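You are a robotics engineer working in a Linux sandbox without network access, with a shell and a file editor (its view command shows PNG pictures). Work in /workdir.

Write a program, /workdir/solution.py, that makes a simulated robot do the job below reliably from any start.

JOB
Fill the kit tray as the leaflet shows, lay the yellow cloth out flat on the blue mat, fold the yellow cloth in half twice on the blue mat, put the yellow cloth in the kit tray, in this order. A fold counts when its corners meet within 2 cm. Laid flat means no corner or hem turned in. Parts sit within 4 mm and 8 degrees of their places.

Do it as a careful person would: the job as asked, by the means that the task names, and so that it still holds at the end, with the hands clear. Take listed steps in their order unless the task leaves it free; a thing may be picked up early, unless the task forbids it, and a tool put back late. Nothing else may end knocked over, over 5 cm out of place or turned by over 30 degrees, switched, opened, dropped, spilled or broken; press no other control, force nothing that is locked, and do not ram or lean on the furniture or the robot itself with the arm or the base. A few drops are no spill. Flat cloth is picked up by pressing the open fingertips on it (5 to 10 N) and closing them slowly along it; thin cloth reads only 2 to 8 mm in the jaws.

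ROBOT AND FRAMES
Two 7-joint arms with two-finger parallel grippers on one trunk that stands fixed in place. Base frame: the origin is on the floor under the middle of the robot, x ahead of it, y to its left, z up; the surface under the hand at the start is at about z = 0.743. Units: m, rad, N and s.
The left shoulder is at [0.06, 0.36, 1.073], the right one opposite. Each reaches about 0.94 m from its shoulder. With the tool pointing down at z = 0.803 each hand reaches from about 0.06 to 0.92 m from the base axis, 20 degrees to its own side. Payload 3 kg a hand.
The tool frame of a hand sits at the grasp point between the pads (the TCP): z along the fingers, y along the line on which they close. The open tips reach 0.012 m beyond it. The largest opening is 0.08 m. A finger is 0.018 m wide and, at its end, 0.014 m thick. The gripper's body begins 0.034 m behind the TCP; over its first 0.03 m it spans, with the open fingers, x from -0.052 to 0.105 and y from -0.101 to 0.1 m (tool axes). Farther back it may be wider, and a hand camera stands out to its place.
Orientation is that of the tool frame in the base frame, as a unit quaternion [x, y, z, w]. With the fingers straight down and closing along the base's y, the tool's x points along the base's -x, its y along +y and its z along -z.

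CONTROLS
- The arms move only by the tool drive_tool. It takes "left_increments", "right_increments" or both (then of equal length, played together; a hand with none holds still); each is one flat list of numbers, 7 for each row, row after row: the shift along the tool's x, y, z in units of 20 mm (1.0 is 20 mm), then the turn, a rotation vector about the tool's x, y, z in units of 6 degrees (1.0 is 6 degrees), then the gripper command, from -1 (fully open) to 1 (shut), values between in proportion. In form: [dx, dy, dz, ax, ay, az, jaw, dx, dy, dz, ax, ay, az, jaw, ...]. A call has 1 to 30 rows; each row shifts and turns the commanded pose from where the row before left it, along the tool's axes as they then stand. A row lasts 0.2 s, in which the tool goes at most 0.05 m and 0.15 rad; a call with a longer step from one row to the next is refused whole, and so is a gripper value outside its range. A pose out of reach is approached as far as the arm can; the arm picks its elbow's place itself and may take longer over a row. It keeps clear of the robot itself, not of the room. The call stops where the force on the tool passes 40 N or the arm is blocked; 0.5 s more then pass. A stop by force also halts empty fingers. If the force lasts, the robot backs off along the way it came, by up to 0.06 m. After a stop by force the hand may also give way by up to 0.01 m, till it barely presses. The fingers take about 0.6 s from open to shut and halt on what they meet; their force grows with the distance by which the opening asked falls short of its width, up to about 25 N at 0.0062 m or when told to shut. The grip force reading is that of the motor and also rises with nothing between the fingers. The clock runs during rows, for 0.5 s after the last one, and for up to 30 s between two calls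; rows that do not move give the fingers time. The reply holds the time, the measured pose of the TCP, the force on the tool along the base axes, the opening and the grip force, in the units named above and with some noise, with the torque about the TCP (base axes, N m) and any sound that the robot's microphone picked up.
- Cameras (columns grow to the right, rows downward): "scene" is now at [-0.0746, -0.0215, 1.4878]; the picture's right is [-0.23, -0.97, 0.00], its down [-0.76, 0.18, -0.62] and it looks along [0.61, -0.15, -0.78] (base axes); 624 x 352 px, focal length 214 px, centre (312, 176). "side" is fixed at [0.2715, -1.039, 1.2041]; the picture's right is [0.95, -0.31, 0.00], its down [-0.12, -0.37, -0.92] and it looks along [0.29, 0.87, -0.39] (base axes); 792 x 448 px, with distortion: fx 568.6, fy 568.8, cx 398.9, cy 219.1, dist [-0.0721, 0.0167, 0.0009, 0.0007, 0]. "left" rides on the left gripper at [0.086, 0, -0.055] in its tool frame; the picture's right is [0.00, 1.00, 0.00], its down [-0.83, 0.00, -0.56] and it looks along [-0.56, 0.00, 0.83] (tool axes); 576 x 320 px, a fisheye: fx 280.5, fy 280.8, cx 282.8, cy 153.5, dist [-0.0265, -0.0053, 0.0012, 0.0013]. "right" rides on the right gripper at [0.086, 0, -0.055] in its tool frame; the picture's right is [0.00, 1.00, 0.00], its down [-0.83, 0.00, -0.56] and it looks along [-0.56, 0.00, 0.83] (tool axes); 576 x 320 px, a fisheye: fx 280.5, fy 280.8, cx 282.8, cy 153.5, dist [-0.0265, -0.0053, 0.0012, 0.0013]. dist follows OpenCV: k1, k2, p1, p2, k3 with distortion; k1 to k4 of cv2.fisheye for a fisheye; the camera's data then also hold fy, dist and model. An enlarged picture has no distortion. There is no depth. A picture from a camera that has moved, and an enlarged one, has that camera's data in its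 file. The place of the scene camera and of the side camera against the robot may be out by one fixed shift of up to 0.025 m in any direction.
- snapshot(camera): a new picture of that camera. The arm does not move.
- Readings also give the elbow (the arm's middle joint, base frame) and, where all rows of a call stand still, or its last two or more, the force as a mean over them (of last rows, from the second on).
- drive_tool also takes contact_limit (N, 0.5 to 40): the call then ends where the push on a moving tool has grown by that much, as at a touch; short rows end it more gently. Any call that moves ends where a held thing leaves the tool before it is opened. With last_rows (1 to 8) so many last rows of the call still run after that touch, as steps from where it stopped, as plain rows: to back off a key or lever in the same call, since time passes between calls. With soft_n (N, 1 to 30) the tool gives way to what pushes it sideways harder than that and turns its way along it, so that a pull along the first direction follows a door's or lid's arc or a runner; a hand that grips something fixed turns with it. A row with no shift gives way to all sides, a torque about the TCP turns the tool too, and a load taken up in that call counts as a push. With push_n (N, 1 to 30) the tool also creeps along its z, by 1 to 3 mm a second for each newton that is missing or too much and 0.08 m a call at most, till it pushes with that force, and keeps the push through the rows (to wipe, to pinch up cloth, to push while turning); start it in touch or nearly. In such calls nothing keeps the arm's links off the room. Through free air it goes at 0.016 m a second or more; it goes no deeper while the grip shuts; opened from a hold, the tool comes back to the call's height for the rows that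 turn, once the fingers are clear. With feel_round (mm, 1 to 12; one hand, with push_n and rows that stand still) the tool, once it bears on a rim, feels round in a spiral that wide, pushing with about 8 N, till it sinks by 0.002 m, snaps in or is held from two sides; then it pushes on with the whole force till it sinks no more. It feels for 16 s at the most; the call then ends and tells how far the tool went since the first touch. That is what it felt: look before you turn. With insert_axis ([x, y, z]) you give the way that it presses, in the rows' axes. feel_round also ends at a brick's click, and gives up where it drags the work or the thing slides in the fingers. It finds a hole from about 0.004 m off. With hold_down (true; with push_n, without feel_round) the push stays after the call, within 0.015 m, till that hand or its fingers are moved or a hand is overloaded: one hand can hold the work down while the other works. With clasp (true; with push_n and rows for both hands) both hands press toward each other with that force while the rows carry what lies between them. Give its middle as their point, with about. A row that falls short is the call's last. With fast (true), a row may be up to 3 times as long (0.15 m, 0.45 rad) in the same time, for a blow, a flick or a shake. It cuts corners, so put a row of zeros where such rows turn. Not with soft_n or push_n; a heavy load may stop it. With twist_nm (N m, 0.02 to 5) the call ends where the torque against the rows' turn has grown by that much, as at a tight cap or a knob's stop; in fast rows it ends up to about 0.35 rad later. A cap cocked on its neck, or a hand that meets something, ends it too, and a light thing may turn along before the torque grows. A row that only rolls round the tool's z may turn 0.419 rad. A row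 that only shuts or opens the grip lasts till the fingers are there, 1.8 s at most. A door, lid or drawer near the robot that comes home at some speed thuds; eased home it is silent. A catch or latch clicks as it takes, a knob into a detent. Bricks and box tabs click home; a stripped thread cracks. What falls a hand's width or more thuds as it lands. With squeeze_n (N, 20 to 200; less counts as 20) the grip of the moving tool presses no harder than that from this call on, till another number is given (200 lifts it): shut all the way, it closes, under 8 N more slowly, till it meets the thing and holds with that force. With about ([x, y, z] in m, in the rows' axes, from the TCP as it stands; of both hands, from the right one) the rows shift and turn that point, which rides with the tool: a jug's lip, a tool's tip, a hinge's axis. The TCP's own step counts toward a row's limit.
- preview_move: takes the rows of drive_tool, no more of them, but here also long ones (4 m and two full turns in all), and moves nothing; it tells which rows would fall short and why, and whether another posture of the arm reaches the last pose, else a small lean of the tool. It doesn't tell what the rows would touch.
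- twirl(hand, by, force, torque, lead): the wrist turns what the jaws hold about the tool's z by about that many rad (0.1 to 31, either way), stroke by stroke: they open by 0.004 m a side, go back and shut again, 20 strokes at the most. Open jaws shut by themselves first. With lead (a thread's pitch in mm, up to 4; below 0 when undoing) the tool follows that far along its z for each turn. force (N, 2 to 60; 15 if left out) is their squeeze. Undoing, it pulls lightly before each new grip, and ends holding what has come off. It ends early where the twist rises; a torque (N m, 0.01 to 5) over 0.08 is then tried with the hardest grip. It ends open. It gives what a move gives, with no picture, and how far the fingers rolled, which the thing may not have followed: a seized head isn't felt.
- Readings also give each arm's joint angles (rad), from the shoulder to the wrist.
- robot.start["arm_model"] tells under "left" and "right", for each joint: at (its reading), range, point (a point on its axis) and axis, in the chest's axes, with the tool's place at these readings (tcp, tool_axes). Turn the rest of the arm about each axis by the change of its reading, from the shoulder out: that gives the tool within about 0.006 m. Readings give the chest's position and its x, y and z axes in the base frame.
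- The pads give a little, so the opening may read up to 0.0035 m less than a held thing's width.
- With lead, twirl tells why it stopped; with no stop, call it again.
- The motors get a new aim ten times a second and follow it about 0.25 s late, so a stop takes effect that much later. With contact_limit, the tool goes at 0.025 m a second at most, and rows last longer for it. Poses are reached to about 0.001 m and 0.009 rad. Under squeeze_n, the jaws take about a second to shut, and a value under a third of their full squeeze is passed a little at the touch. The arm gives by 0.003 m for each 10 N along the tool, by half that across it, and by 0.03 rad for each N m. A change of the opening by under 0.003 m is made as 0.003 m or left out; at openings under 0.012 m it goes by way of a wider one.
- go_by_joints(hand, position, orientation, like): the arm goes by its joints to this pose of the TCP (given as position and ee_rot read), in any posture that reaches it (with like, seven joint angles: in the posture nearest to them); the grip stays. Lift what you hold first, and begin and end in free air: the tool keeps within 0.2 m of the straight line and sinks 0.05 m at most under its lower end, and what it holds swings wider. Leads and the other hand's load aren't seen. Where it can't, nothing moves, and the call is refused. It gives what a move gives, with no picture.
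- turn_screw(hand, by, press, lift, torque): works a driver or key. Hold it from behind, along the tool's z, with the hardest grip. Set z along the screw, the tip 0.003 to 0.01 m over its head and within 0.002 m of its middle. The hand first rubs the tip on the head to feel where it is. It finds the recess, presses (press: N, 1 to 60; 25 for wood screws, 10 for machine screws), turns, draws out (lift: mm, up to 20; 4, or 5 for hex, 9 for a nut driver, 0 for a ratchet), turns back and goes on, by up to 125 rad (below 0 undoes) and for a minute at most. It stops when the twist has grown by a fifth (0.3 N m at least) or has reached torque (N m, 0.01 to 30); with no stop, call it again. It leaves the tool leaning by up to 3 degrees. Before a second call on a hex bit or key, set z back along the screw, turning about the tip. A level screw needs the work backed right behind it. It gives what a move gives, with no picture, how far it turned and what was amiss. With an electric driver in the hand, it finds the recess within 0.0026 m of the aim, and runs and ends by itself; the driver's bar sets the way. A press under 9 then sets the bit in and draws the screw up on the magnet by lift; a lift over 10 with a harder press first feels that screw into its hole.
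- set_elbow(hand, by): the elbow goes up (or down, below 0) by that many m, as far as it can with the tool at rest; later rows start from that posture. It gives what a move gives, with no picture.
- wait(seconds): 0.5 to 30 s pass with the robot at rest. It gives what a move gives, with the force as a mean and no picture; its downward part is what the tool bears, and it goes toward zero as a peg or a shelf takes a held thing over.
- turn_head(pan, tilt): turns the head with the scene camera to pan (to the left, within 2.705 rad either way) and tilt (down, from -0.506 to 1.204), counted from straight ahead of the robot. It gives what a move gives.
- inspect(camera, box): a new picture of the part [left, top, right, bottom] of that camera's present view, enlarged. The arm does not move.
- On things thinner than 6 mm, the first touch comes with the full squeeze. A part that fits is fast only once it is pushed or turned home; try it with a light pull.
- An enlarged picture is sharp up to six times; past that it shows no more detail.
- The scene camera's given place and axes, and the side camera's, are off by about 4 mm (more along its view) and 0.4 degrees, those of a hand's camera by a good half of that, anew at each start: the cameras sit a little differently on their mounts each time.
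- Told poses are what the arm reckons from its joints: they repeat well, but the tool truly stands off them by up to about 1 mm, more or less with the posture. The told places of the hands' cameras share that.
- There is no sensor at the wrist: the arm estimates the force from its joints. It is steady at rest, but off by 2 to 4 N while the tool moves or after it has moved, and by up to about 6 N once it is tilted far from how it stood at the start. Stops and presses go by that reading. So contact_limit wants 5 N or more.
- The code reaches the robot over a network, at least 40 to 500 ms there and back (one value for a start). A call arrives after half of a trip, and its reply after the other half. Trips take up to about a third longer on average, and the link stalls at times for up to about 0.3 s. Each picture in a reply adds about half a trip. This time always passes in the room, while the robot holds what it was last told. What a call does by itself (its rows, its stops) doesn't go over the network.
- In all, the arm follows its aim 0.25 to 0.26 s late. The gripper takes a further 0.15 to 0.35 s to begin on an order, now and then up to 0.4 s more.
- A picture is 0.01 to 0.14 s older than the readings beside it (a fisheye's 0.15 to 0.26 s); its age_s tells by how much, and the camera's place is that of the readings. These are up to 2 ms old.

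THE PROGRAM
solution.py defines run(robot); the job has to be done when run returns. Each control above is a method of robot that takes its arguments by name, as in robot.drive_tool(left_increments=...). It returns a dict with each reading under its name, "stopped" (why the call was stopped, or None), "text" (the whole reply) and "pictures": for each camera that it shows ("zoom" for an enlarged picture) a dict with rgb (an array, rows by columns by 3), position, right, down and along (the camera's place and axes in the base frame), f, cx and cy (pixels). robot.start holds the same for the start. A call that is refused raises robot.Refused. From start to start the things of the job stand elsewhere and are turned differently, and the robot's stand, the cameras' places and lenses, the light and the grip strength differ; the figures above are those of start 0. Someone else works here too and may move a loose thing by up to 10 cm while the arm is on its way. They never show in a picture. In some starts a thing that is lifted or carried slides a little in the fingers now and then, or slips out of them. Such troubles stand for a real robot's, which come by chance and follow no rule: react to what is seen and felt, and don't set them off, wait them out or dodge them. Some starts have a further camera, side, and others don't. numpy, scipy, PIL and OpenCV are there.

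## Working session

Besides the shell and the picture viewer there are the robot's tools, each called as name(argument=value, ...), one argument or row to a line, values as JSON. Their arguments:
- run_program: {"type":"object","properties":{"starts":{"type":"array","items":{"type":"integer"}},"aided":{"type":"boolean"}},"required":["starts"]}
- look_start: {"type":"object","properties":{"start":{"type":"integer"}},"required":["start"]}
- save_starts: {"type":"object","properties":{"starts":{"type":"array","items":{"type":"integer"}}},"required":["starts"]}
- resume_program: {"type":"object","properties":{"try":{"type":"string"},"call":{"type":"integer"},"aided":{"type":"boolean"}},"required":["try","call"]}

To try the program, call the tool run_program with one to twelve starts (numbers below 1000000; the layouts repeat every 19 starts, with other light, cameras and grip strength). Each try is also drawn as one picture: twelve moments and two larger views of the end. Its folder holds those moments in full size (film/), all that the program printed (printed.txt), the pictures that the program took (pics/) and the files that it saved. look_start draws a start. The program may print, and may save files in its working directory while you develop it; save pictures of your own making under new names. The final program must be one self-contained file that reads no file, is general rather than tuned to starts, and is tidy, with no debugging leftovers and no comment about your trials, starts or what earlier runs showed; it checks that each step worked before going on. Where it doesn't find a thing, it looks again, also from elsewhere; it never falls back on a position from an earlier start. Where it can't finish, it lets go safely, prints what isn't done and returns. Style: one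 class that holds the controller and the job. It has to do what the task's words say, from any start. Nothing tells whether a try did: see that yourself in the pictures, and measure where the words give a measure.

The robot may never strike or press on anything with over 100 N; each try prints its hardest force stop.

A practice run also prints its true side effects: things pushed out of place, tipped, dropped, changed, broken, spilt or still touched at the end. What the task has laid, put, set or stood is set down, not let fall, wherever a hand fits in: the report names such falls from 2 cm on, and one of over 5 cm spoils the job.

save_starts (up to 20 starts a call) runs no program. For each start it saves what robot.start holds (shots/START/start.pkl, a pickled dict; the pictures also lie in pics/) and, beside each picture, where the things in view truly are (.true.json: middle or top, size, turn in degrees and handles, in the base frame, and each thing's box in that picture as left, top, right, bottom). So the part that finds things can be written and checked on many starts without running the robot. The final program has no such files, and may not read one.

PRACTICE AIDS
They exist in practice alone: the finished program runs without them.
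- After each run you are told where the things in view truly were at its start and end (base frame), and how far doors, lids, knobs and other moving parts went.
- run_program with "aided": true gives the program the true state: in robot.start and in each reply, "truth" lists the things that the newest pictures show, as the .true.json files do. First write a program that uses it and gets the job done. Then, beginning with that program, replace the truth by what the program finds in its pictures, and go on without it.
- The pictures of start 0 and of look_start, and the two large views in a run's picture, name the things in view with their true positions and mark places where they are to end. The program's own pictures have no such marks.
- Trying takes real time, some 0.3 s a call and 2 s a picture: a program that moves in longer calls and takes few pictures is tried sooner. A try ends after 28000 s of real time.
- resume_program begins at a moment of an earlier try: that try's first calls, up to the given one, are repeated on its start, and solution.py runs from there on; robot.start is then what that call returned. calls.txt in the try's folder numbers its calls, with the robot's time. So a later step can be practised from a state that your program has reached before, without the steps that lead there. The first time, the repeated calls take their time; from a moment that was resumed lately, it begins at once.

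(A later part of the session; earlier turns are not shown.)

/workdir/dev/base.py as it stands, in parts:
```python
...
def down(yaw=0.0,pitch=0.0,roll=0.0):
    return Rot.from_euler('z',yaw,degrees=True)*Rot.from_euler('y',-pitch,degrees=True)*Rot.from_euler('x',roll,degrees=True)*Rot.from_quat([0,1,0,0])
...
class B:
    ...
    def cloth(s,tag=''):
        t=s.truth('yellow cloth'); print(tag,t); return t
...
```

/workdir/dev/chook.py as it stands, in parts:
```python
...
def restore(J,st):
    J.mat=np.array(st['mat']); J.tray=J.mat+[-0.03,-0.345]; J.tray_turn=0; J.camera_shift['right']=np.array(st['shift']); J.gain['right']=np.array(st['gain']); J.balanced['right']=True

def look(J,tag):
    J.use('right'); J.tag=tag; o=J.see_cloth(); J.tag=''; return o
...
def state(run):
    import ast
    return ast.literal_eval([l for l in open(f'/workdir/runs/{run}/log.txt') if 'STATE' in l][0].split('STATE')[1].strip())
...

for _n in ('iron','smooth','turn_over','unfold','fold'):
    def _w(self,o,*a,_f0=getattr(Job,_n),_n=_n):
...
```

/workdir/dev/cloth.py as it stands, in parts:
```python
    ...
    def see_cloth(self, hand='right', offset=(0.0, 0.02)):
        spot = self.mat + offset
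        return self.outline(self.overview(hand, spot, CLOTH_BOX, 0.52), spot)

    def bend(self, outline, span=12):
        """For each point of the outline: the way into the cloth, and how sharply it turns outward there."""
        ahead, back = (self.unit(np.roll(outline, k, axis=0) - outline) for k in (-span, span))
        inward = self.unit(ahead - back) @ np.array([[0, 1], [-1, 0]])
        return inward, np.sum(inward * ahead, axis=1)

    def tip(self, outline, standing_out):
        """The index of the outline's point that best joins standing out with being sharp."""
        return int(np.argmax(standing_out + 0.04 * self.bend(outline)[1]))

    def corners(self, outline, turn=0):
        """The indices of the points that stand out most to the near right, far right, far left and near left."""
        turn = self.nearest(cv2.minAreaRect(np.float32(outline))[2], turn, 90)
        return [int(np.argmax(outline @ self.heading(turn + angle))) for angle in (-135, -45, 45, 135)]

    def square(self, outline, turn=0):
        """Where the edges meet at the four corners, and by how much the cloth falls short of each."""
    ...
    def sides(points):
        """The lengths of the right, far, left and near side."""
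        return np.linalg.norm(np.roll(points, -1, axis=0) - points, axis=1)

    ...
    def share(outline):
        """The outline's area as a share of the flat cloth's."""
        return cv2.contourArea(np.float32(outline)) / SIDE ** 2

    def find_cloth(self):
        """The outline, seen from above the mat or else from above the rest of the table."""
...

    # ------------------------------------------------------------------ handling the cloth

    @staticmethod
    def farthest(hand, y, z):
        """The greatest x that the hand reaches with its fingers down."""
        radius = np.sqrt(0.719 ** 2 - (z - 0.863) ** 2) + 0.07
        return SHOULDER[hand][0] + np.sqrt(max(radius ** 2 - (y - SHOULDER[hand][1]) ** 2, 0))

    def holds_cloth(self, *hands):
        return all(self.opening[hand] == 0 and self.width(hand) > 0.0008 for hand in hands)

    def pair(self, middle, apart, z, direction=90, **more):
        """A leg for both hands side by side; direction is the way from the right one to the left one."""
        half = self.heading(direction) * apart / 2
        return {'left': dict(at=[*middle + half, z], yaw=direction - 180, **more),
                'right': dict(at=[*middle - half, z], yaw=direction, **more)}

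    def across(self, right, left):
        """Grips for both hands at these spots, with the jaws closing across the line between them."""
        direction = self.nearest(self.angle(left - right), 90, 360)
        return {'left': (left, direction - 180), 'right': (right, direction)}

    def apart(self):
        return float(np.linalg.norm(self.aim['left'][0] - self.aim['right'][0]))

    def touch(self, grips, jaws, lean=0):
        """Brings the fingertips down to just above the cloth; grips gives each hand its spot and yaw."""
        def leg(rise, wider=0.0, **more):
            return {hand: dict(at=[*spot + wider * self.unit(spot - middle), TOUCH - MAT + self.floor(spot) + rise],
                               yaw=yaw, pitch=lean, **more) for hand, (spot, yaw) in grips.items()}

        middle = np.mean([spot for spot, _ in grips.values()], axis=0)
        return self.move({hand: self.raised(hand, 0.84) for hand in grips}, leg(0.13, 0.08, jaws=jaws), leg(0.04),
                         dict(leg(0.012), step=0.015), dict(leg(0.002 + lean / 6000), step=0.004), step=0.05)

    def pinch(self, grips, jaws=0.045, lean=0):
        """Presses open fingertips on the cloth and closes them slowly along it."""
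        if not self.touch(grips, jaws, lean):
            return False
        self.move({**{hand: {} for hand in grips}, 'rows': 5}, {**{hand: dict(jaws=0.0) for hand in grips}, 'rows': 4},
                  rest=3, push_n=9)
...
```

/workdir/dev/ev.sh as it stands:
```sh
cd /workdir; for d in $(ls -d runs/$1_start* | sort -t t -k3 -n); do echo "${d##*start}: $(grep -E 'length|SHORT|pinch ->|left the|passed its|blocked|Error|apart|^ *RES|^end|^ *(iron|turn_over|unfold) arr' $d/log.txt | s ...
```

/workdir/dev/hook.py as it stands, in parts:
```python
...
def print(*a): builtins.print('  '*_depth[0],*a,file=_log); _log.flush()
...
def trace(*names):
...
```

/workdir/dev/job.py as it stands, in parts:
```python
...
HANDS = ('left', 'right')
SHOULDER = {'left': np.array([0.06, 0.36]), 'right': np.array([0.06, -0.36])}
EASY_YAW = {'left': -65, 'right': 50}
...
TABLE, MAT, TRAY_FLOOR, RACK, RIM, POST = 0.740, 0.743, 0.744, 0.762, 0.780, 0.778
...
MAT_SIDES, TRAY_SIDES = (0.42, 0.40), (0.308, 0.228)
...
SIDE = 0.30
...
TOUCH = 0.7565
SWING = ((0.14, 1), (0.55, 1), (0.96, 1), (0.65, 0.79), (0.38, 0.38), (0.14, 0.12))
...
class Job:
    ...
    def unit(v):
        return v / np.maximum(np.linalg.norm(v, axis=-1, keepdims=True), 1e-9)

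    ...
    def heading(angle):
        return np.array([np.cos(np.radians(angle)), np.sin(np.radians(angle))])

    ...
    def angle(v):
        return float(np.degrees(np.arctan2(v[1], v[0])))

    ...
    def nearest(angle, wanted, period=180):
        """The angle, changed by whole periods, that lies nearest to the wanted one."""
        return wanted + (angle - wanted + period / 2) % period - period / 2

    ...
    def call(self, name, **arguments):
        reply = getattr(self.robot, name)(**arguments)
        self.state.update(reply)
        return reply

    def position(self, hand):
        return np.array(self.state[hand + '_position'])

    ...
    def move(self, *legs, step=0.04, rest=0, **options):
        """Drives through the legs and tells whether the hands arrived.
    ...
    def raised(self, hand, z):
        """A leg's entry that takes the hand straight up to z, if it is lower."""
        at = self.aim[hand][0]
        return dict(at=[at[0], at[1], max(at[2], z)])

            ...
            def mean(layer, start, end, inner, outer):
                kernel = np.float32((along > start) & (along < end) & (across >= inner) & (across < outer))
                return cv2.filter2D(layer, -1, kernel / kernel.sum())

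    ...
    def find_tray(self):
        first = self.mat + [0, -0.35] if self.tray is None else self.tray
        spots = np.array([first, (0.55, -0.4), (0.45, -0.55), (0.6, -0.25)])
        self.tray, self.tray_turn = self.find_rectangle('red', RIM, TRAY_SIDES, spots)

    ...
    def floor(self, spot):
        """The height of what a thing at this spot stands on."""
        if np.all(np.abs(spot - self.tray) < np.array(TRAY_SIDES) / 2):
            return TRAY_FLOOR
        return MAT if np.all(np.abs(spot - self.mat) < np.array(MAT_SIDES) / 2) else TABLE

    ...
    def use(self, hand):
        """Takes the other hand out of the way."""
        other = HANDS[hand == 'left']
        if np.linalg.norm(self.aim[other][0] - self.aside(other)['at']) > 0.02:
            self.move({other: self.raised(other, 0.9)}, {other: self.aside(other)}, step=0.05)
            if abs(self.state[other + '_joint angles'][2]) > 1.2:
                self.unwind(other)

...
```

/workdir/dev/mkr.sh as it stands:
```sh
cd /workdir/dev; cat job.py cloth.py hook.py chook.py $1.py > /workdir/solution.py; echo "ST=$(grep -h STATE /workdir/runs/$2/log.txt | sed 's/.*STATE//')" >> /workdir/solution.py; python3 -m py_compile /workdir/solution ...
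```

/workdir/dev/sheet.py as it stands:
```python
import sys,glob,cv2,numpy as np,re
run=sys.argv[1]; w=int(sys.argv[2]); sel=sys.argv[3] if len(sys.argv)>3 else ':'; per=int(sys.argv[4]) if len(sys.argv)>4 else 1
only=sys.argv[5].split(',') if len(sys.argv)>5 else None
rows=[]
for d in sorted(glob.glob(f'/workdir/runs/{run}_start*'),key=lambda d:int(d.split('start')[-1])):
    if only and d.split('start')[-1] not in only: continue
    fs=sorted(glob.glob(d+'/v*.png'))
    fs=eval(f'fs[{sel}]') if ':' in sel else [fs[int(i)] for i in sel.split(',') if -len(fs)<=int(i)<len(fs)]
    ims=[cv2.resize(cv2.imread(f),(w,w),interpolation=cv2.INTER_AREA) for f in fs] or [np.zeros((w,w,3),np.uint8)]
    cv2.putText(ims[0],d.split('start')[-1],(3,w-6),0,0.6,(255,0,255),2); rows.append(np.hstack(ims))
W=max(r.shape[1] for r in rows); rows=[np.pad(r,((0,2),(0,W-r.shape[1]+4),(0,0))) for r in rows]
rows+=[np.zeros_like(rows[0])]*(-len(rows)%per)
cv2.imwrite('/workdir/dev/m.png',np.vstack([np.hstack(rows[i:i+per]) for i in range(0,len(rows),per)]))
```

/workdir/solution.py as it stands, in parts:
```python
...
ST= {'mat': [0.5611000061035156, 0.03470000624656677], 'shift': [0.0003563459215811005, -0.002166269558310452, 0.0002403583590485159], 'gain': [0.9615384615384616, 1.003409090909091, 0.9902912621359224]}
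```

```bash
cd /workdir; cp dev/cloth.py dev/cloth_old.py; sed -n 296,325p dev/job.py; python3 - <<'E'
s=open('/workdir/dev/cloth.py').read()
head=s[:s.index("    # ------------------------------------------------------------------ handling the cloth")]
body='''    # ------------------------------------------------------------------ handling the cloth

    @staticmethod
    def farthest(hand, y, z):
        """The greatest x that the hand reaches with its fingers down."""
        radius = np.sqrt(0.719 ** 2 - (z - 0.863) ** 2) + 0.07
        return SHOULDER[hand][0] + np.sqrt(max(radius ** 2 - (y - SHOULDER[hand][1]) ** 2, 0))

    def clear(self, hand, spots):
        """For each spot, whether the hand can pinch there: within its reach, on the table and off the tray."""
        return ((np.linalg.norm(spots - SHOULDER[hand], axis=-1) < 0.78) & (spots[..., 0] > self.mat[0] - 0.215)
                & ((np.abs(spots - self.tray) - np.array(TRAY_SIDES) / 2).max(axis=-1) > 0.065))

    def holds_cloth(self, *hands):
        return all(self.opening[hand] == 0 and self.width(hand) > 0.0008 for hand in hands)

    def pair(self, middle, apart, z, direction=90, **more):
        """A leg for both hands side by side; direction is the way from the right one to the left one."""
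        half = self.heading(direction) * apart / 2
        return {'left': dict(at=[*middle + half, z], yaw=direction - 180, **more),
                'right': dict(at=[*middle - half, z], yaw=direction, **more)}

    def across(self, right, left):
        """Grips for both hands at these spots, with the jaws closing across the line between them."""
        direction = self.nearest(self.angle(left - right), 90, 360)
        return {'left': (left, direction - 180), 'right': (right, direction)}

    def apart(self):
        return float(np.linalg.norm(self.aim['left'][0] - self.aim['right'][0]))

    def touch(self, grips, jaws, lean=0):
        """Brings the fingertips down to just above the cloth; grips gives each hand its spot and yaw."""
        def leg(rise, wider=0.0, **more):
            return {hand: dict(at=[*spot + wider * self.unit(spot - middle), TOUCH - MAT + self.floor(spot) + rise],
                               yaw=yaw, pitch=lean, **more) for hand, (spot, yaw) in grips.items()}

        middle = np.mean([spot for spot, _ in grips.values()], axis=0)
        return self.move({hand: self.raised(hand, 0.84) for hand in grips}, leg(0.13, 0.08, jaws=jaws), leg(0.04),
                         dict(leg(0.012), step=0.015), dict(leg(0.002 + lean / 6000), step=0.004), step=0.05)

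    def pinch(self, grips, jaws=0.045, lean=0):
        """Presses open fingertips on the cloth and closes them slowly along it."""
        if not self.touch(grips, jaws, lean):
            return False
        self.move({**{hand: {} for hand in grips}, 'rows': 5}, {**{hand: dict(jaws=0.0) for hand in grips}, 'rows': 4},
                  rest=3, push_n=9)
        self.move({hand: self.raised(hand, TOUCH + 0.03) for hand in grips}, step=0.015)
        return self.holds_cloth(*grips)

    def pinch_edge(self, hand, outline, i, inset, yaw=None):
        inward = self.bend(outline)[0][i]
        yaw = self.nearest(self.angle(inward) + 90, EASY_YAW[hand] if yaw is None else yaw)
        return self.pinch({hand: (outline[i] + inset * inward, yaw)})

    def release(self, *hands, jaws=0.04):
        self.move({hand: dict(jaws=jaws) for hand in hands}, rest=1)
        self.move({hand: self.raised(hand, 0.85) for hand in hands}, step=0.025)

    def put_down(self):
        """Lowers what the hands hold onto the mat, opens them and takes them apart."""
        holding = [hand for hand in HANDS if self.holds_cloth(hand)]
        if len(holding) == 1 and self.aim[holding[0]][0][2] > 0.83:
            self.use(holding[0])
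            self.move({holding[0]: dict(at=[*self.mat + [-0.03, -0.02], 0.95])},
                      {holding[0]: dict(at=[*self.mat + [-0.03, 0.13], 0.82])})
        low = {hand: dict(at=[*self.aim[hand][0][:2], 0.775]) for hand in holding if self.aim[hand][0][2] > 0.776}
        if low:
            self.move(low, step=0.02, contact_limit=12)
        self.release(*HANDS)
        self.part()

    def part(self):
        """Takes hands that stand close together up and away from each other."""
        if self.apart() < 0.25:
            away = 0.06 * self.unit(self.aim['left'][0] - self.aim['right'][0])
            self.move({hand: self.raised(hand, 0.83) for hand in HANDS},
                      {hand: dict(at=np.add(self.raised(hand, 0.87)['at'], sign * away), pitch=0)
                       for hand, sign in zip(HANDS, (1, -1))}, step=0.05)

    def swing(self, legs):
        """Swings the hanging cloth out behind the hands and lays it down after them, so that nothing tucks under."""
        if not self.move(legs[0], step=0.05, rest=3):
            return False
        self.move(*[dict(leg, rows=1) for leg in legs[1:]], fast=True)
        return self.holds_cloth(*legs[0])

    def trail(self):
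        """Lets the cloth hang from the left hand and lays it out at full length, to the left."""
        self.use('left')
        y = max(self.mat[1] - 0.05, -0.15)
        x = np.clip(self.mat[0] - 0.05, 0.44, self.farthest('left', y, TOUCH + TRAIL[0][1]))
        self.move({'left': self.raised('left', 0.95)}, step=0.05)
        laid = self.swing([{'left': dict(at=[x, y + along, TOUCH + rise], yaw=-90)} for along, rise in TRAIL])
        if abs(self.state['left_joint angles'][2]) > 0.6:
            self.call('set_elbow', hand='left', by=0.2)
        return laid

    def lay(self, end, apart, length, direction):
        """Lays down what hangs by this length between the hands, so that they arrive at the end."""
        forward = self.heading(direction - 90)
        return self.swing([self.pair(end - back * length * forward, apart, TOUCH + max(rise * length, 0.009), direction)
                           for back, rise in SWING])

    def spread(self, end, widest, length=0.29, direction=90):
        """Lets the cloth hang between both hands, as taut as it gets up to the widest, and lays it down."""
        top, half = TOUCH + length, self.heading(direction) * widest / 2
        end = np.array([min(end[0], self.farthest('left', end[1] + half[1], top) - half[0] + 0.03,
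                            self.farthest('right', end[1] - half[1], top) + half[0] + 0.03), end[1]])
        start, apart = end - SWING[0][0] * length * self.heading(direction - 90), min(self.apart(), widest)
        if not self.move({hand: self.raised(hand, 0.9) for hand in HANDS}, self.pair(start, apart, top, direction)):
            return False
        taut = not self.move(self.pair(start, widest, top, direction), step=0.003, rest=1, contact_limit=5)
        print('apart', apart, self.apart(), taut)
        return self.holds_cloth(*HANDS) and self.lay(end, self.apart() - 0.012 * taut, length, direction)

    # ------------------------------------------------------------------ laying the cloth flat

    def fetch(self, outline):
        """Brings the cloth from the tray, or from beside it, to the middle of the mat."""
        spots = np.vstack([outline[::5] + share * (outline.mean(axis=0) - outline[::5]) for share in (0.25, 0.6, 0.9)])
        in_tray = np.abs(spots - self.tray - [CLOTH_PLACE, 0]).max(axis=1) < 0.055
        spots = spots[in_tray | self.clear('right', spots)]
        if not len(spots):
            raise LookupError('the cloth lies where no hand can pinch it')
        self.use('right')
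        if self.pinch({'right': (spots[np.argmax(spots[:, 1])], 0)}):
            self.move({'right': self.raised('right', 1.12)}, step=0.03)
            self.move({'right': dict(at=[*self.mat + [-0.07, -0.05], 1.12])}, step=0.03)

    def far_tip(self, outline):
        """The index of the tip that lies farthest from the left hand, and each point's distance from that hand."""
        held = self.position('left')[:2]
        reach = np.linalg.norm(outline - held, axis=1)
        return self.tip(outline, reach * (outline[:, 1] < held[1])), reach

    def take_corner(self, outline):
        """Hangs the cloth by one tip after the other till its length shows that the left hand has a corner."""
        i = self.tip(outline, np.linalg.norm(outline - outline.mean(axis=0), axis=1) + self.clear('left', outline))
        for needed in (0.34, 0.32, 0.30, 0.28, 0.26):
            if not self.holds_cloth('left'):
                self.use('left')
                if not self.pinch_edge('left', outline, i, 0.025):
                    return None
            if not self.trail():
                return None
            outline = self.see_cloth(offset=(-0.04, 0.1))
            i, reach = self.far_tip(outline)
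            print('length', reach[i])
            if reach[i] > needed:
                return outline
            self.release('left')
        return None

    def unfold(self, outline):
        """Stretches the cloth from corner to corner, so that a third corner shows, and spreads it by that one."""
        outline = self.take_corner(outline)
        if outline is None:
            return False
        for _ in range(3):
            i, reach = self.far_tip(outline)
            j = max((i + 45) % len(outline), (i - 45) % len(outline), key=lambda j: reach[j])
            if self.pinch_edge('right', outline, j, 0.016):
                break
            outline = self.see_cloth(offset=(-0.04, 0.1))
        else:
            return False
        if not self.spread(self.mat + [0.04, 0.08], min(self.apart() + 0.04, 0.35), 0.26, 120):
            return False
        self.release('right')
        for _ in range(3):
            outline = self.see_cloth(offset=(-0.04, -0.03))
            i, held = self.tip(outline, outline @ self.heading(210)), self.position('left')[:2]
            j = min((i + 22) % len(outline), (i - 22) % len(outline), key=lambda j: np.linalg.norm(outline[j] - held))
            direction = self.angle(held - outline[j])
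            if np.linalg.norm(held - outline[j]) < 0.14 or not 40 < direction < 140:
                return False
            self.move({'left': dict(yaw=direction - 180)})
            if self.pinch_edge('right', outline, j, 0.016, direction):
                return self.spread(self.mat + [0.10, 0.03], min(self.apart() + 0.04, 0.24))
        return False

    def turn_over(self, outline):
        """Lifts the cloth by its near hem, a little way in from the corners, and lays it on its other face."""
        grips = []
        for i, way in zip(self.corners(outline)[::3], (-1, 1)):
            j = (i + way * 25) % len(outline)
            grips.append(outline[j] + 0.016 * self.bend(outline)[0][j])
        return self.pinch(self.across(*grips)) and self.spread(self.mat + [0.10, 0.01], min(self.apart() + 0.02, 0.2))

    def unroll(self, outline, k):
        """Pushes a corner that lies turned in on top up and over with a fingertip, and presses it down."""
        points, missing = self.square(outline)
        out, flap = self.unit(points[k] - points.mean(axis=0)), max(missing[k], 0.022)
        hand = HANDS[k < 2]
        self.use(hand)
        yaw = self.nearest(self.angle(out), EASY_YAW[hand])
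        if self.touch({hand: (points[k] - (2 * flap + 0.03) * out, yaw)}, 0.0):
            self.move(*[{hand: dict(at=[*points[k] - (inside * flap + 0.009) * out, TOUCH + rise * flap])}
                        for inside, rise in UNROLL], step=0.004)
            self.move({hand: {}, 'rows': 5}, push_n=6)
        self.move({hand: self.raised(hand, 0.83)})

    def smooth(self, outline, side):
        """Presses on the two far or near corners and draws them outward and apart."""
        right, left = self.square(outline)[0][[1, 2] if side > 0 else [0, 3]]
        direction, inset = self.angle(left - right), 0.02
        along, out = self.heading(direction), self.heading(direction - 90 * side)
        if self.touch(self.across(right + inset * (along - out), left - inset * (along + out)), 0.0):
            middle, z, wide = (left + right) / 2, self.aim['left'][0][2], SIDE - inset - 0.004
            self.move({'left': {}, 'right': {}, 'rows': 5}, self.pair(middle, (self.apart() + wide) / 2, z, direction),
                      self.pair(middle, wide, z, direction), step=0.005, push_n=6)
        self.move({hand: self.raised(hand, 0.83) for hand in HANDS})

    def on_mat(self, outline):
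        return bool(np.all(np.abs(outline - self.mat) < np.array(MAT_SIDES) / 2))

    def is_flat(self, outline):
        points, missing = self.square(outline)
        print('missing', np.round(missing * 1000), 'sides', np.round(self.sides(points) * 1000))
        return self.on_mat(outline) and self.share(outline) > 0.89 and missing.max() < 0.008 and self.sides(points).min() > 0.279

    def has_near_hem(self, outline):
        right, left = outline[self.corners(outline)[::3]]
        return (self.share(outline) > 0.55 and 0.23 < np.linalg.norm(left - right) < 0.33
                and abs(self.angle(left - right) - 90) < 40 and self.clear('right', right) and self.clear('left', left))

    def lay_flat(self):
        tried, turns = set(), 0
        for _ in range(40):
            outline = self.find_cloth()
            if self.is_flat(outline):
                return
            points, missing = self.square(outline)
            nearly = self.on_mat(outline) and self.share(outline) > 0.84 and self.sides(points).min() > 0.262
            turned_in = [k for k in range(4) if missing[k] >= 0.008]
            to_do = [('corner', k) for k in turned_in] if turned_in else [('hem', -1), ('hem', 1)]
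            to_do = [step for step in to_do if nearly and step not in tried]
            if to_do:
                tried.add(to_do[0])
                (self.unroll if turned_in else self.smooth)(outline, to_do[0][1])
                continue
            tried.clear()
            if self.has_near_hem(outline) and (nearly or turns < 3):
                turns += 1
                self.turn_over(outline)
            elif self.clear('left', outline).mean() > 0.25:
                turns = 0
                self.unfold(outline)
            else:
                self.fetch(outline)
            self.put_down()
        raise LookupError('the cloth could not be laid flat')

    # ------------------------------------------------------------------ folding and stowing

    def is_folded(self, outline, folds):
        """Whether the outline is that of the cloth after so many folds with corners that meet."""
        if folds == 0:
            return self.is_flat(outline)
        width, length = sorted(cv2.minAreaRect(np.float32(outline))[1])
        full = self.share(outline) * SIDE ** 2 / (width * length)
        print('folded', folds, round(width, 4), round(length, 4), round(full, 3), np.round(self.square(outline, -45)[1] * 1000))
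        return 0.135 < width < 0.162 and full > 0.88 and (0.275 < length < 0.312 if folds == 1 else length < 0.165)

    def fold(self, number):
        """Lifts the cloth by the two ends of the fold's line and lays both halves down together."""
        turn, direction, jaws, lean = FOLDS[number - 1]
        for _ in range(3):
            outline = self.find_cloth()
            if self.is_folded(outline, number):
                return True
            if not self.is_folded(outline, number - 1):
                return False
            points = self.square(outline, turn)[0]
            right, left = (points[0] + points[1]) / 2, (points[2] + points[3]) / 2
            along = self.unit(left - right)
            line = np.abs((outline - right) @ self.heading(self.angle(along) + 90)) < 0.012
            ends = (outline[line] - right) @ along
            right, left = right + (ends.min() + 0.018) * along, right + (ends.max() - 0.018) * along
            if self.pinch(self.across(right, left), jaws, lean):
                end = np.array([min(self.mat[0], 0.645), self.mat[1]]) + 0.055 * self.heading(direction - 90)
                if self.move({hand: self.raised(hand, TOUCH + 0.165) for hand in HANDS}, step=0.025):
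                    self.lay(end, self.apart(), 0.165, direction)
            self.put_down()
        return False

    def stow(self):
        """Lifts the folded cloth by its last fold and draws it over the tray's left rim into the free part."""
        self.find_tray()
        along, left = self.heading(self.tray_turn), self.heading(self.tray_turn + 90)
        place = self.tray + CLOTH_PLACE * along
        for _ in range(3):
            outline = self.find_cloth()
            if not self.is_folded(outline, 2):
                return False
            if np.abs((outline - place) @ np.stack([along, left], 1)).max() < 0.11:
                return True
            ends = self.square(outline, -45)[0][[1, 2]]
            outward = self.angle(ends[1] - ends[0]) - 90
            spot = ends.mean(axis=0) - 0.018 * self.heading(outward)
            if not self.clear('right', spot):
                return False
            legs = [{'right': dict(at=[*place + y * left, z], yaw=self.tray_turn)} for y, z in OVER_RIM]
            if self.pinch({'right': (spot, outward + 90)}, 0.065):
                self.move({'right': self.raised('right', OVER_RIM[0][1])}, legs[0], step=0.02, rest=2)
            if self.holds_cloth('right'):
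                self.move(*legs[1:], step=0.02)
            self.release('right', jaws=0.03)
        return False

    def pack_cloth(self):
        for _ in range(6):
            self.lay_flat()
            if self.fold(1) and self.fold(2) and self.stow():
                return
        raise LookupError('the cloth did not stay folded')
'''
open('/workdir/dev/cloth.py','w').write(head+body)
s=open('/workdir/dev/job.py').read()
a=s.index("SWING ="); b=s.index("RELAY =")
s=s[:a]+'''SWING = ((0.14, 1), (0.55, 1), (0.96, 1), (0.65, 0.79), (0.38, 0.38), (0.14, 0.12), (0.07, 0.08), (0, 0.06), (0, 0.03), (0, 0))
TRAIL = ((0.29, 0.42), (0.145, 0.42), (0, 0.42), (0.11, 0.37), (0.2, 0.255), (0.27, 0.125), (0.34, 0.05), (0.4, 0.02),
         (0.45, 0.018), (0.47, 0.018))
UNROLL = ((3, 0.05), (2, 0.05), (1.6, 0.3), (1.1, 0.6), (0.3, 0.55), (0.3, 0.1))
FOLDS = ((0, 135, 0.045, 0), (-45, 45, 0.065, 12))
CLOTH_PLACE = -0.04
OVER_RIM = ((0.184, 0.905), (0.084, 0.885), (0.014, 0.81), (-0.035, 0.775), (-0.047, 0.766))
'''+s[b:]
open('/workdir/dev/job.py','w').write(s)
s=open('/workdir/dev/chook.py').read()
s=s.replace("('iron','smooth','turn_over','unfold','fold')","('unroll','smooth','turn_over','unfold')")
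open('/workdir/dev/chook.py','w').write(s)
E
cat > dev/d3.py <<'E'
trace('smooth','unroll','unwind','turn_over','unfold','trail')
def dev(J):
    restore(J,ST); o=look(J,'0')
    J.turn_over(o); J.put_down(); o=look(J,'t'); J.is_flat(o)
    J.turn_over(o); J.put_down(); o=look(J,'t'); J.is_flat(o)
    J.unfold(o); J.put_down(); o=look(J,'u'); J.is_flat(o)
    J.turn_over(o); J.put_down(); o=look(J,'t'); J.is_flat(o)
E
sh dev/mkr.sh d3 032_start9
```

```text
    def tape_score(self, picture, grid, floor):
        cell = grid[1, 0, 0] - grid[0, 0, 0]
        top = self.plan(picture, grid, floor + TAPE_HEIGHT, self.tint(picture['rgb'], TAPE))
        return (self.ring_mean(top, cell, 0.021, TAPE_RADIUS) - self.ring_mean(top, cell, 0.013, 0.020)
                - 0.3 * self.ring_mean(top, cell, TAPE_RADIUS, 0.034))

    def part_score(self, picture, colour, grid, floor):
        if colour == TAPE:
            return self.tape_score(picture, grid, floor)
        return self.fuse_score(picture, colour, grid, floor)

    def seat_score(self, picture, colour, grid):
        """How well the ring of this colour, or for the tape the post, fits the picture at each cell."""
        cell = grid[1, 0, 0] - grid[0, 0, 0]
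        bright = picture['rgb'].max(axis=2) / 130
        if colour == TAPE:
            top = self.plan(picture, grid, POST, self.tint(picture['rgb'], 'grey') * bright)
            return self.ring_mean(top, cell, 0.009, 0.013) - self.ring_mean(top, cell, 0.013, 0.017)
        ring = self.plan(picture, grid, RACK, self.tint(picture['rgb'], colour) * bright)
        return (self.ring_mean(ring, cell, 0.012, 0.0165) - 0.5 * self.ring_mean(ring, cell, 0.008, 0.012)
                - 0.5 * self.ring_mean(ring, cell, 0.0165, 0.021))

    @staticmethod
    def steepest(hand, spot, near, far):
        """The pitch that has the camera look down on the spot as steeply as the arm's reach allows."""
        return float(np.interp(np.linalg.norm(spot[:2] - SHOULDER[hand]), [near, far], [-30, -4]))

    def overview(self, hand, spot, box=None, distance=0.47):
        """A picture from high above the spot."""
```

resume_program(
  try="032_start9",
  call=97,
  aided=true,
)

```text
start 9: the program ran to its end; ended at 561 s after 77 calls; force stops 0; side effects: none; picture: runs/036_start9/film.png
truly, at the start (base frame, m): green service fuse middle [0.479, 0.261, 0.765], turned -166.0 degrees; red service fuse middle [0.541, 0.485, 0.765], turned -65.0 degrees; blue service fuse middle [0.476, 0.374, 0.765], turned -56.0 degrees; yellow service fuse middle [0.426, 0.331, 0.765], turned 90.0 degrees; purple tape roll middle [0.379, 0.45, 0.749], turned 112.0 degrees; yellow cloth middle [0.679, 0.313, 0.76], its own corners [[0.693, 0.427, 0.741], [0.664, 0.343, 0.741], [0.627, 0.194, 0.744], [0.613, 0.242, 0.741]], 22% lying open; blue mat top [0.56, 0.03, 0.743], turned -90.0 degrees; kit tray top [0.49, -0.315, 0.744], turned -90.0 degrees; kit tray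 middle [0.53, -0.315, 0.76], turned -90.0 degrees
truly, at the end (base frame, m): green service fuse middle [0.562, 0.675, 0.765], turned 117.0 degrees; red service fuse middle [0.506, 0.673, 0.765], turned -168.0 degrees; blue service fuse middle [0.444, 0.674, 0.765], turned -147.0 degrees; yellow service fuse middle [0.384, 0.675, 0.765], turned 6.0 degrees; purple tape roll middle [0.392, 0.401, 0.749], turned 100.0 degrees; yellow cloth middle [0.633, 0.032, 0.758], its own corners [[0.641, 0.195, 0.764], [0.538, 0.041, 0.752], [0.697, -0.105, 0.758], [0.615, -0.023, 0.743]], 24% lying open; blue mat top [0.56, 0.03, 0.743], turned -90.0 degrees; kit tray top [0.49, -0.315, 0.744], turned -90.0 degrees
```

```bash
cd /workdir; cat runs/036_start9/log.txt | grep -v peak | cut -c1-200; python3 dev/sheet.py 036 270
```

```text
 VIEW 1 0 c=2 area 0.890 (0.94, [291, 289, 260, 292, 393, 408], 0.757) j3 0.593 0.367
 turn_over arr(572, 2) t=338 c=2
   ~ 4 {'push_n': 9}  l[0.446, 0.1543, 0.7564] F[-0.6, -0.4, 6.9] w0.0022 r[0.4332, -0.0357, 0.7562] F[-0.4, -1.1, 10.5] w0.0035
   pinch -> True [0.0022, 0.0022]
   ~ 7 {'contact_limit': 5}  l[0.6197, 0.1431, 1.0467] F[1.2, -3.2, -0.5] w0.0022 r[0.6194, -0.0551, 1.0474] F[1.1, 0.8, -0.6] w0.0022
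   apart 0.19243601534016444 0.19820146316311593 False
  turn_over -> True
 VIEW 2 t c=15 area 0.895 (0.93, [291, 287, 267, 291, 395, 407], 0.765) j3 0.428 0.264
 missing [ 6. -2. -5.  2.] sides [288. 296. 284. 277.]
 turn_over arr(578, 2) t=378 c=15
   ~ 17 {'push_n': 9}  l[0.4203, 0.1318, 0.7564] F[0.7, 0.0, 8.8] w0.0022 r[0.4191, -0.0394, 0.7563] F[0.3, -0.7, 9.3] w0.0035
   pinch -> True [0.002, 0.0027]
   ~ 20 {'contact_limit': 5}  l[0.6202, 0.1393, 1.0473] F[-0.1, -3.7, 0.4] w0.0022 r[0.6192, -0.0506, 1.0482] F[0.1, 3.5, -1.6] w0.0027
   apart 0.17312024722718022 0.1899047656063428 False
  turn_over -> True
 VIEW 3 t c=28 area 0.776 (0.82, [207, 208, 261, 290, 356, 333], 0.762) j3 0.389 0.112
 missing [ 2.  1. -1.  3.] sides [237. 282. 245. 289.]
 unfold arr(529, 2) t=419 c=28
   ~ 31 {'push_n': 9}  l[0.4583, -0.0967, 0.7565] F[0.4, 0.9, 8.4] w0.0032
   pinch -> True [0.0018]
   trail t=439 c=32
    trail -> True
   VIEW 4  c=37 area 0.358 (0.39, [181, 114, 232, 227, 340, 160], 0.783) j3 0.393 0.262
   length 0.34435072992738475
   ~ 39 {'push_n': 9}  r[0.5056, 0.1512, 0.7572] F[0.4, -2.2, 9.1] w0.0025
   pinch -> True [0.0025]
   ~ 42 {'contact_limit': 5}  l[0.4836, 0.2472, 1.0166] F[0.4, -2.3, 1.2] w0.0018 r[0.6569, -0.0536, 1.0162] F[-0.7, 1.0, 0.2] w0.0025
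   apart 0.30754214345354364 0.3475421434535436 False
   VIEW 5  c=48 area 0.341 (0.41, [227, 227, 254, 235, 343, 28], 0.778) j3 2.459 0.173
   SHORT {right:{at:(0.5036,0.07328,0.7585),yaw:94.97,pitch:0},step:0.004} [0.5147, 0.2669, 0.7654] [0.5045, 0.0336, 1.0476]
   pinch -> False [0.064]
   VIEW 6  c=52 area 0.346 (0.41, [227, 226, 253, 236, 349, 28], 0.778) j3 2.531 0.178
   SHORT {right:{at:(0.5034,0.07233,0.7585),yaw:95.5,pitch:0},step:0.004} [0.5146, 0.2669, 0.7655] [0.5042, 0.0336, 1.0471]
   pinch -> False [0.064]
   VIEW 7  c=56 area 0.347 (0.41, [227, 226, 253, 236, 349, 28], 0.778) j3 2.531 0.183
   SHORT {right:{at:(0.5036,0.07252,0.7585),yaw:96.1,pitch:0},step:0.004} [0.5147, 0.2669, 0.7655] [0.504, 0.0336, 1.0494]
   pinch -> False [0.0635]
  unfold -> False
 unwind left t=517 c=61
 VIEW 8 u c=64 area 0.390 (0.42, [247, 227, 254, 257, 371, 28], 0.778) j3 0.017 0.213
 missing [-5. 30. 15. 10.] sides [  4. 392.   5. 385.]
 turn_over arr(470, 2) t=525 c=64
   ~ 66 {'push_n': 9}  l[0.5087, 0.2204, 0.7569] F[1.3, -0.9, 7.7] w0.0027 r[0.6753, 0.026, 0.7565] F[-1.1, -3.2, 9.8] w0.0035
   pinch -> True [0.0027, 0.0035]
   ~ 69 {'contact_limit': 5}  l[0.6201, 0.1451, 1.0456] F[0.6, -0.4, 1.4] w0.0025 r[0.6207, -0.0545, 1.0477] F[-0.3, -0.7, -1.6] w0.0035
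   apart 0.2 0.19920372106512185 False
  turn_over -> True
 VIEW 9 t c=77 area 0.213 (0.24, [185, 116, 216, 220, 305, 100], 0.79) j3 0.014 0.278
 missing [-26.  30.  30.  14.] sides [ 26. 284.  22. 278.]
 end t 560.4 calls 77 real 404
```

View /workdir/dev/m.png

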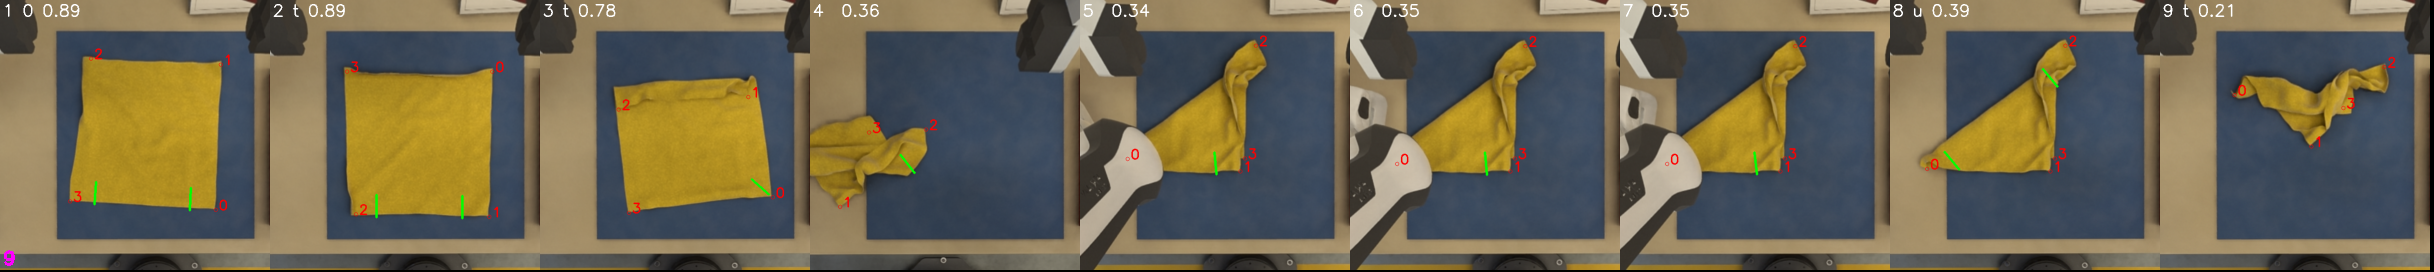

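```bash
cd /workdir; for s in 1 3 6 7 9 13 14 15; do echo "$s: $(grep VIEW runs/032_start$s/log.txt | sed -E 's/.*VIEW ([0-9]+).*j3 (\S+) (\S+)/\2/' | awk '{printf "%.1f ",$1}')"; done; python3 - <<'E'
import pickle,numpy as np
d=pickle.load(open('shots/0/start.pkl','rb')); m=d['arm_model']['left']
for k,v in m.items(): print(k,v)
E
grep -c set_elbow runs/032_start*/calls.txt runs/036*/calls.txt
```

```text
1: 0.2 0.2 0.2 0.3 0.1 0.0 0.3 0.3 0.3 0.3 0.1 -0.0 -0.0 0.2 0.2 0.1 0.1 0.0 0.0 0.4 0.4 0.2 0.0 0.0 -0.1 0.1 0.0 -0.0 -0.0 
3: 0.3 0.4 0.3 0.2 0.2 0.4 0.2 0.5 0.4 0.3 0.3 0.4 0.4 0.4 0.6 0.3 0.2 0.2 0.1 0.2 0.1 0.3 0.2 0.1 0.2 0.2 0.2 
6: 0.3 0.3 0.3 0.3 0.4 0.4 0.9 0.4 0.4 0.4 0.2 0.4 0.4 0.3 0.3 0.4 0.3 0.4 0.4 0.4 0.3 0.5 0.5 0.3 0.3 0.4 
7: 0.5 0.4 0.4 0.5 0.3 0.5 0.8 0.8 0.7 0.7 0.5 0.5 0.5 0.5 0.5 0.4 0.5 0.5 0.4 0.4 0.4 
9: 0.3 0.2 0.1 0.3 0.3 0.2 0.2 0.6 0.6 0.6 0.6 
13: 0.5 0.4 0.4 0.4 0.3 0.4 0.3 0.3 0.2 0.2 0.3 0.3 0.2 0.1 0.1 0.5 0.7 0.6 0.5 0.5 0.6 0.6 0.0 0.1 0.1 0.0 -0.1 
14: 1.4 2.2 2.7 0.0 0.4 0.2 0.2 0.2 0.4 0.3 0.3 0.3 0.6 0.3 0.3 0.3 0.4 0.3 0.2 0.0 0.0 0.0 0.0 0.0 -0.0 
15: 0.3 0.4 0.4 0.3 0.4 0.2 0.4 0.4 0.4 0.3 0.4 0.7 0.1 0.0 0.1 0.1 0.1 -0.1 0.2 0.2 0.2 0.2 0.3 0.1 0.1 0.1 0.1 0.1 
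at [0.19914, -0.1391, 0.0857, 2.37592, 0.01466, 0.90478, 0.27454]
range [[-2.86234, 2.86234], [-1.72788, 1.72788], [-2.86234, 2.86234], [0.10472, 3.03687], [-2.86234, 2.86234], [-0.57596, 3.12414], [-3.64774, 2.07694]]
point [[0.06, 0.36, 0.0], [0.06, 0.36, 0.0], [0.0171, 0.3687, 0.313], [0.0955, 0.3456, 0.3243], [0.4347, 0.2487, 0.1518], [0.4347, 0.2487, 0.1518], [0.5194, 0.2249, 0.0447]]
axis [[0.0, 0.0, -1.0], [0.1979, 0.9802, 0.0], [0.1359, -0.0274, -0.9903], [0.2802, 0.9599, 0.0119], [-0.7565, 0.2132, 0.6183], [0.2715, 0.9624, 0.0003], [0.0004, -0.0004, 1.0]]
slides [False, False, False, False, False, False, False]
tcp [0.5193, 0.2249, -0.0553]
tool_axes [[-1.0, 0.0004, 0.0004], [0.0004, 1.0, 0.0004], [-0.0004, 0.0004, -1.0]]
runs/032_start1/calls.txt:0
runs/032_start13/calls.txt:0
runs/032_start14/calls.txt:2
runs/032_start15/calls.txt:1
runs/032_start3/calls.txt:2
runs/032_start6/calls.txt:1
runs/032_start7/calls.txt:0
runs/032_start9/calls.txt:0
runs/036_start9/calls.txt:0
```

```bash
cd /workdir; python3 - <<'E'
s=open('/workdir/dev/cloth.py').read()
a=s.index("    def lay(self"); b=s.index("    # ------------------------------------------------------------------ laying the cloth flat")
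s=s[:a]+'''    def lay(self, end, apart, length, direction=90, way=1):
        """Lays down what hangs by this length between the hands, so that they arrive at the end."""
        forward = way * self.heading(direction - 90)
        return self.swing([self.pair(end - back * length * forward, apart, TOUCH + max(rise * length, 0.009), direction)
                           for back, rise in SWING])

    def spread(self, end, widest, length=0.29, way=1):
        """Lets the cloth hang between both hands, as taut as it gets up to the widest, and lays it down along x."""
        top = TOUCH + length
        far = min(self.farthest('left', end[1] + widest / 2, top), self.farthest('right', end[1] - widest / 2, top))
        end = np.array([min(end[0], far + 0.03 if way > 0 else far - length), end[1]])
        start, apart = end - [way * SWING[0][0] * length, 0], min(self.apart(), widest)
        if not self.move({hand: self.raised(hand, 0.9) for hand in HANDS}, self.pair(start, apart, top)):
            return False
        taut = not self.move(self.pair(start, widest, top), step=0.003, rest=1, contact_limit=5)
        print('apart', apart, self.apart(), taut)
        return self.holds_cloth(*HANDS) and self.lay(end, self.apart() - 0.012 * taut, length, way=way)

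'''+s[b:]
s=s.replace("self.spread(self.mat + [0.04, 0.08], min(self.apart() + 0.04, 0.35), 0.26, 120)","self.spread(np.maximum(self.mat + [-0.1, 0.06], [0.4, -1]), min(self.apart() + 0.05, 0.35), 0.26, -1)")
s=s.replace("""self.see_cloth(offset=(-0.04, -0.03))
            i, held = self.tip(outline, outline @ self.heading(210))""","""self.see_cloth(offset=(-0.04, 0.0))
            i, held = self.tip(outline, outline[:, 0])""")
s=s.replace("not 40 < direction < 140","not 40 < direction < 150")
s=s.replace("""        if abs(self.state['left_joint angles'][2]) > 0.6:
            self.call('set_elbow', hand='left', by=0.2)
        return laid
""","""        return laid
""").replace("laid = self.swing(","return self.swing(").replace("        return laid\n","")
s=s.replace("""fast=True)
""","""fast=True)
        for hand in legs[0]:
            if abs(self.state[hand + '_joint angles'][2]) > 0.8:
                self.call('set_elbow', hand=hand, by=0.3)
""")
s=s.replace("j = (i + way * 25) % len(outline)\n            grips.append(outline[j] + 0.016 * self.bend(outline)[0][j])","j = (i + way * self.ALONG // 2) % len(outline)\n            grips.append(outline[j] + self.INSET * inward)")
s=s.replace("""        grips = []
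        for i, way in zip(self.corners(outline)[::3], (-1, 1)):""","""        grips, ends = [], self.corners(outline)[::3]
        inward = self.heading(self.angle(outline[ends[1]] - outline[ends[0]]) - 90)
        for i, way in zip(ends, (-1, 1)):""")
s=s.replace("min(self.apart() + 0.02, 0.2))","min(self.apart() + 0.02, 0.297 - 0.002 * self.ALONG))")
open('/workdir/dev/cloth.py','w').write(s)
E
cat > dev/d3.py <<'E'
trace('smooth','unroll','unwind','turn_over','unfold','trail')
def dev(J):
    restore(J,ST); o=look(J,'0'); J.ALONG=22; J.INSET=0.016
    J.turn_over(o); J.put_down(); o=look(J,'t'); J.is_flat(o)
    J.unroll(o,2); o=look(J,'r2'); J.is_flat(o)
    J.unroll(o,1); o=look(J,'r1'); J.is_flat(o)
    J.unfold(o); J.put_down(); o=look(J,'u'); J.is_flat(o)
E
sh dev/mkr.sh d3 032_start9
```

```text
(no output)
```

resume_program(
  try="032_start9",
  call=97,
  aided=true,
)

```text
start 9: the program ran to its end; ended at 559 s after 73 calls; force stops 0; side effects: none; picture: runs/037_start9/film.png
truly, at the start (base frame, m): green service fuse middle [0.479, 0.261, 0.765], turned -166.0 degrees; red service fuse middle [0.541, 0.485, 0.765], turned -65.0 degrees; blue service fuse middle [0.476, 0.374, 0.765], turned -56.0 degrees; yellow service fuse middle [0.426, 0.331, 0.765], turned 90.0 degrees; purple tape roll middle [0.379, 0.45, 0.749], turned 112.0 degrees; yellow cloth middle [0.679, 0.313, 0.76], its own corners [[0.693, 0.427, 0.741], [0.664, 0.343, 0.741], [0.627, 0.194, 0.744], [0.613, 0.242, 0.741]], 22% lying open; blue mat top [0.56, 0.03, 0.743], turned -90.0 degrees; kit tray top [0.49, -0.315, 0.744], turned -90.0 degrees; kit tray middle [0.53, -0.315, 0.76], turned -90.0 degrees
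truly, at the end (base frame, m): green service fuse middle [0.562, 0.675, 0.765], turned 117.0 degrees; red service fuse middle [0.506, 0.673, 0.765], turned -168.0 degrees; blue service fuse middle [0.444, 0.674, 0.765], turned -147.0 degrees; yellow service fuse middle [0.384, 0.675, 0.765], turned 6.0 degrees; purple tape roll middle [0.392, 0.401, 0.749], turned 100.0 degrees; yellow cloth middle [0.56, 0.056, 0.746], its own corners [[0.429, 0.058, 0.755], [0.658, 0.154, 0.751], [0.702, -0.035, 0.769], [0.429, -0.082, 0.753]], 72% lying open; blue mat top [0.56, 0.03, 0.743], turned -90.0 degrees; kit tray top [0.49, -0.315, 0.744], turned -90.0 degrees
```

```bash
cd /workdir; cat runs/037_start9/log.txt | grep -v peak | cut -c1-200; python3 dev/sheet.py 037 270
```

```text
 VIEW 1 0 c=2 area 0.890 (0.94, [291, 289, 260, 292, 393, 408], 0.757) j3 0.593 0.367
 turn_over arr(572, 2) t=338 c=2
   ~ 4 {'push_n': 9}  l[0.4469, 0.1822, 0.7565] F[-2.5, 1.5, 12.7] w0.002 r[0.4319, -0.0637, 0.7565] F[1.3, -0.5, 7.4] w0.0025
   pinch -> True [0.002, 0.0022]
   ~ 7 {'contact_limit': 5}  l[0.6206, 0.1697, 1.0465] F[1.2, -0.2, 0.0] w0.002 r[0.6198, -0.0815, 1.0469] F[-0.2, 0.3, -0.2] w0.0022
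   apart 0.24844220655919155 0.2515000136317219 False
  turn_over -> True
 VIEW 2 t c=14 area 0.906 (0.94, [288, 277, 273, 277, 396, 393], 0.765) j3 0.405 0.185
 missing [ 7. -3. 11.  5.] sides [274. 288. 293. 287.]
 unroll arr(566, 2) 2 t=372 c=14
   ~ 18 {'push_n': 6}  l[0.6925, 0.1779, 0.7566] F[0.5, 2.4, 5.8] w0.0
 VIEW 3 r2 c=22 area 0.908 (0.95, [288, 288, 273, 277, 396, 401], 0.765) j3 0.394 0.218
 missing [ 7. -2.  4.  5.] sides [274. 289. 293. 287.]
 unroll arr(570, 2) 1 t=401 c=22
   ~ 25 {'push_n': 6}  r[0.6868, -0.0873, 0.7564] F[0.5, -2.4, 5.6] w0.0
 VIEW 4 r1 c=28 area 0.916 (0.95, [290, 288, 273, 282, 400, 401], 0.765) j3 0.394 0.216
 missing [7. 9. 4. 5.] sides [294. 290. 293. 287.]
 unfold arr(570, 2) t=422 c=28
   ~ 31 {'push_n': 9}  l[0.6846, 0.1678, 0.7565] F[-0.5, 1.3, 8.6] w0.0022
   pinch -> True [0.002]
   trail t=437 c=32
    trail -> True
   VIEW 5  c=37 area 0.612 (0.63, [124, 217, 281, 242, 166, 353], 0.78) j3 0.414 0.354
   length 0.3387903833507225
   ~ 42 {'push_n': 9}  l[0.5635, 0.1466, 0.7564] F[-0.9, -0.3, 9.1] w0.002
   pinch -> True [0.002]
   trail t=467 c=43
    trail -> True
   VIEW 6  c=48 area 0.587 (0.64, [251, 285, 224, 96, 197, 339], 0.78) j3 0.227 0.375
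   length 0.3288817246852409
   ~ 50 {'push_n': 9}  r[0.4412, 0.1996, 0.7568] F[-0.2, 1.4, 9.9] w0.002
   pinch -> True [0.002]
   ~ 53 {'contact_limit': 5} stopped in row 7 (left hand): the force on the tool changed by as much as w l[0.4982, 0.2438, 1.0163] F[1.0, -4.2, 1.2] w0.002 r[0.4973, -0.0526, 1.0168] F[0.7, 2.3, -0.1]
   apart 0.2685173737395776 0.29640178811876283 True
   VIEW 7  c=59 area 0.474 (0.53, [233, 222, 222, 103, 120, 304], 0.771) j3 0.332 0.473
   ~ 62 {'push_n': 9}  r[0.5989, 0.1413, 0.7564] F[-1.6, -2.4, 9.0] w0.0027
   pinch -> True [0.0022]
   ~ 65 {'contact_limit': 5} stopped in row 6 (right hand): the force on the tool changed by as much as  l[0.6202, 0.1556, 1.047] F[-0.7, -0.7, -1.0] w0.002 r[0.62, -0.0266, 1.0461] F[0.1, 1.3, -1.3] 
   apart 0.16795880447300168 0.18220233258660545 True
  unfold -> True
 VIEW 8 u c=73 area 0.684 (0.72, [248, 277, 194, 140, 288, 329], 0.769) j3 0.164 0.494
 missing [ 4.  0. -0.  8.] sides [274. 221. 292. 211.]
 end t 558.4 calls 73 real 400
```

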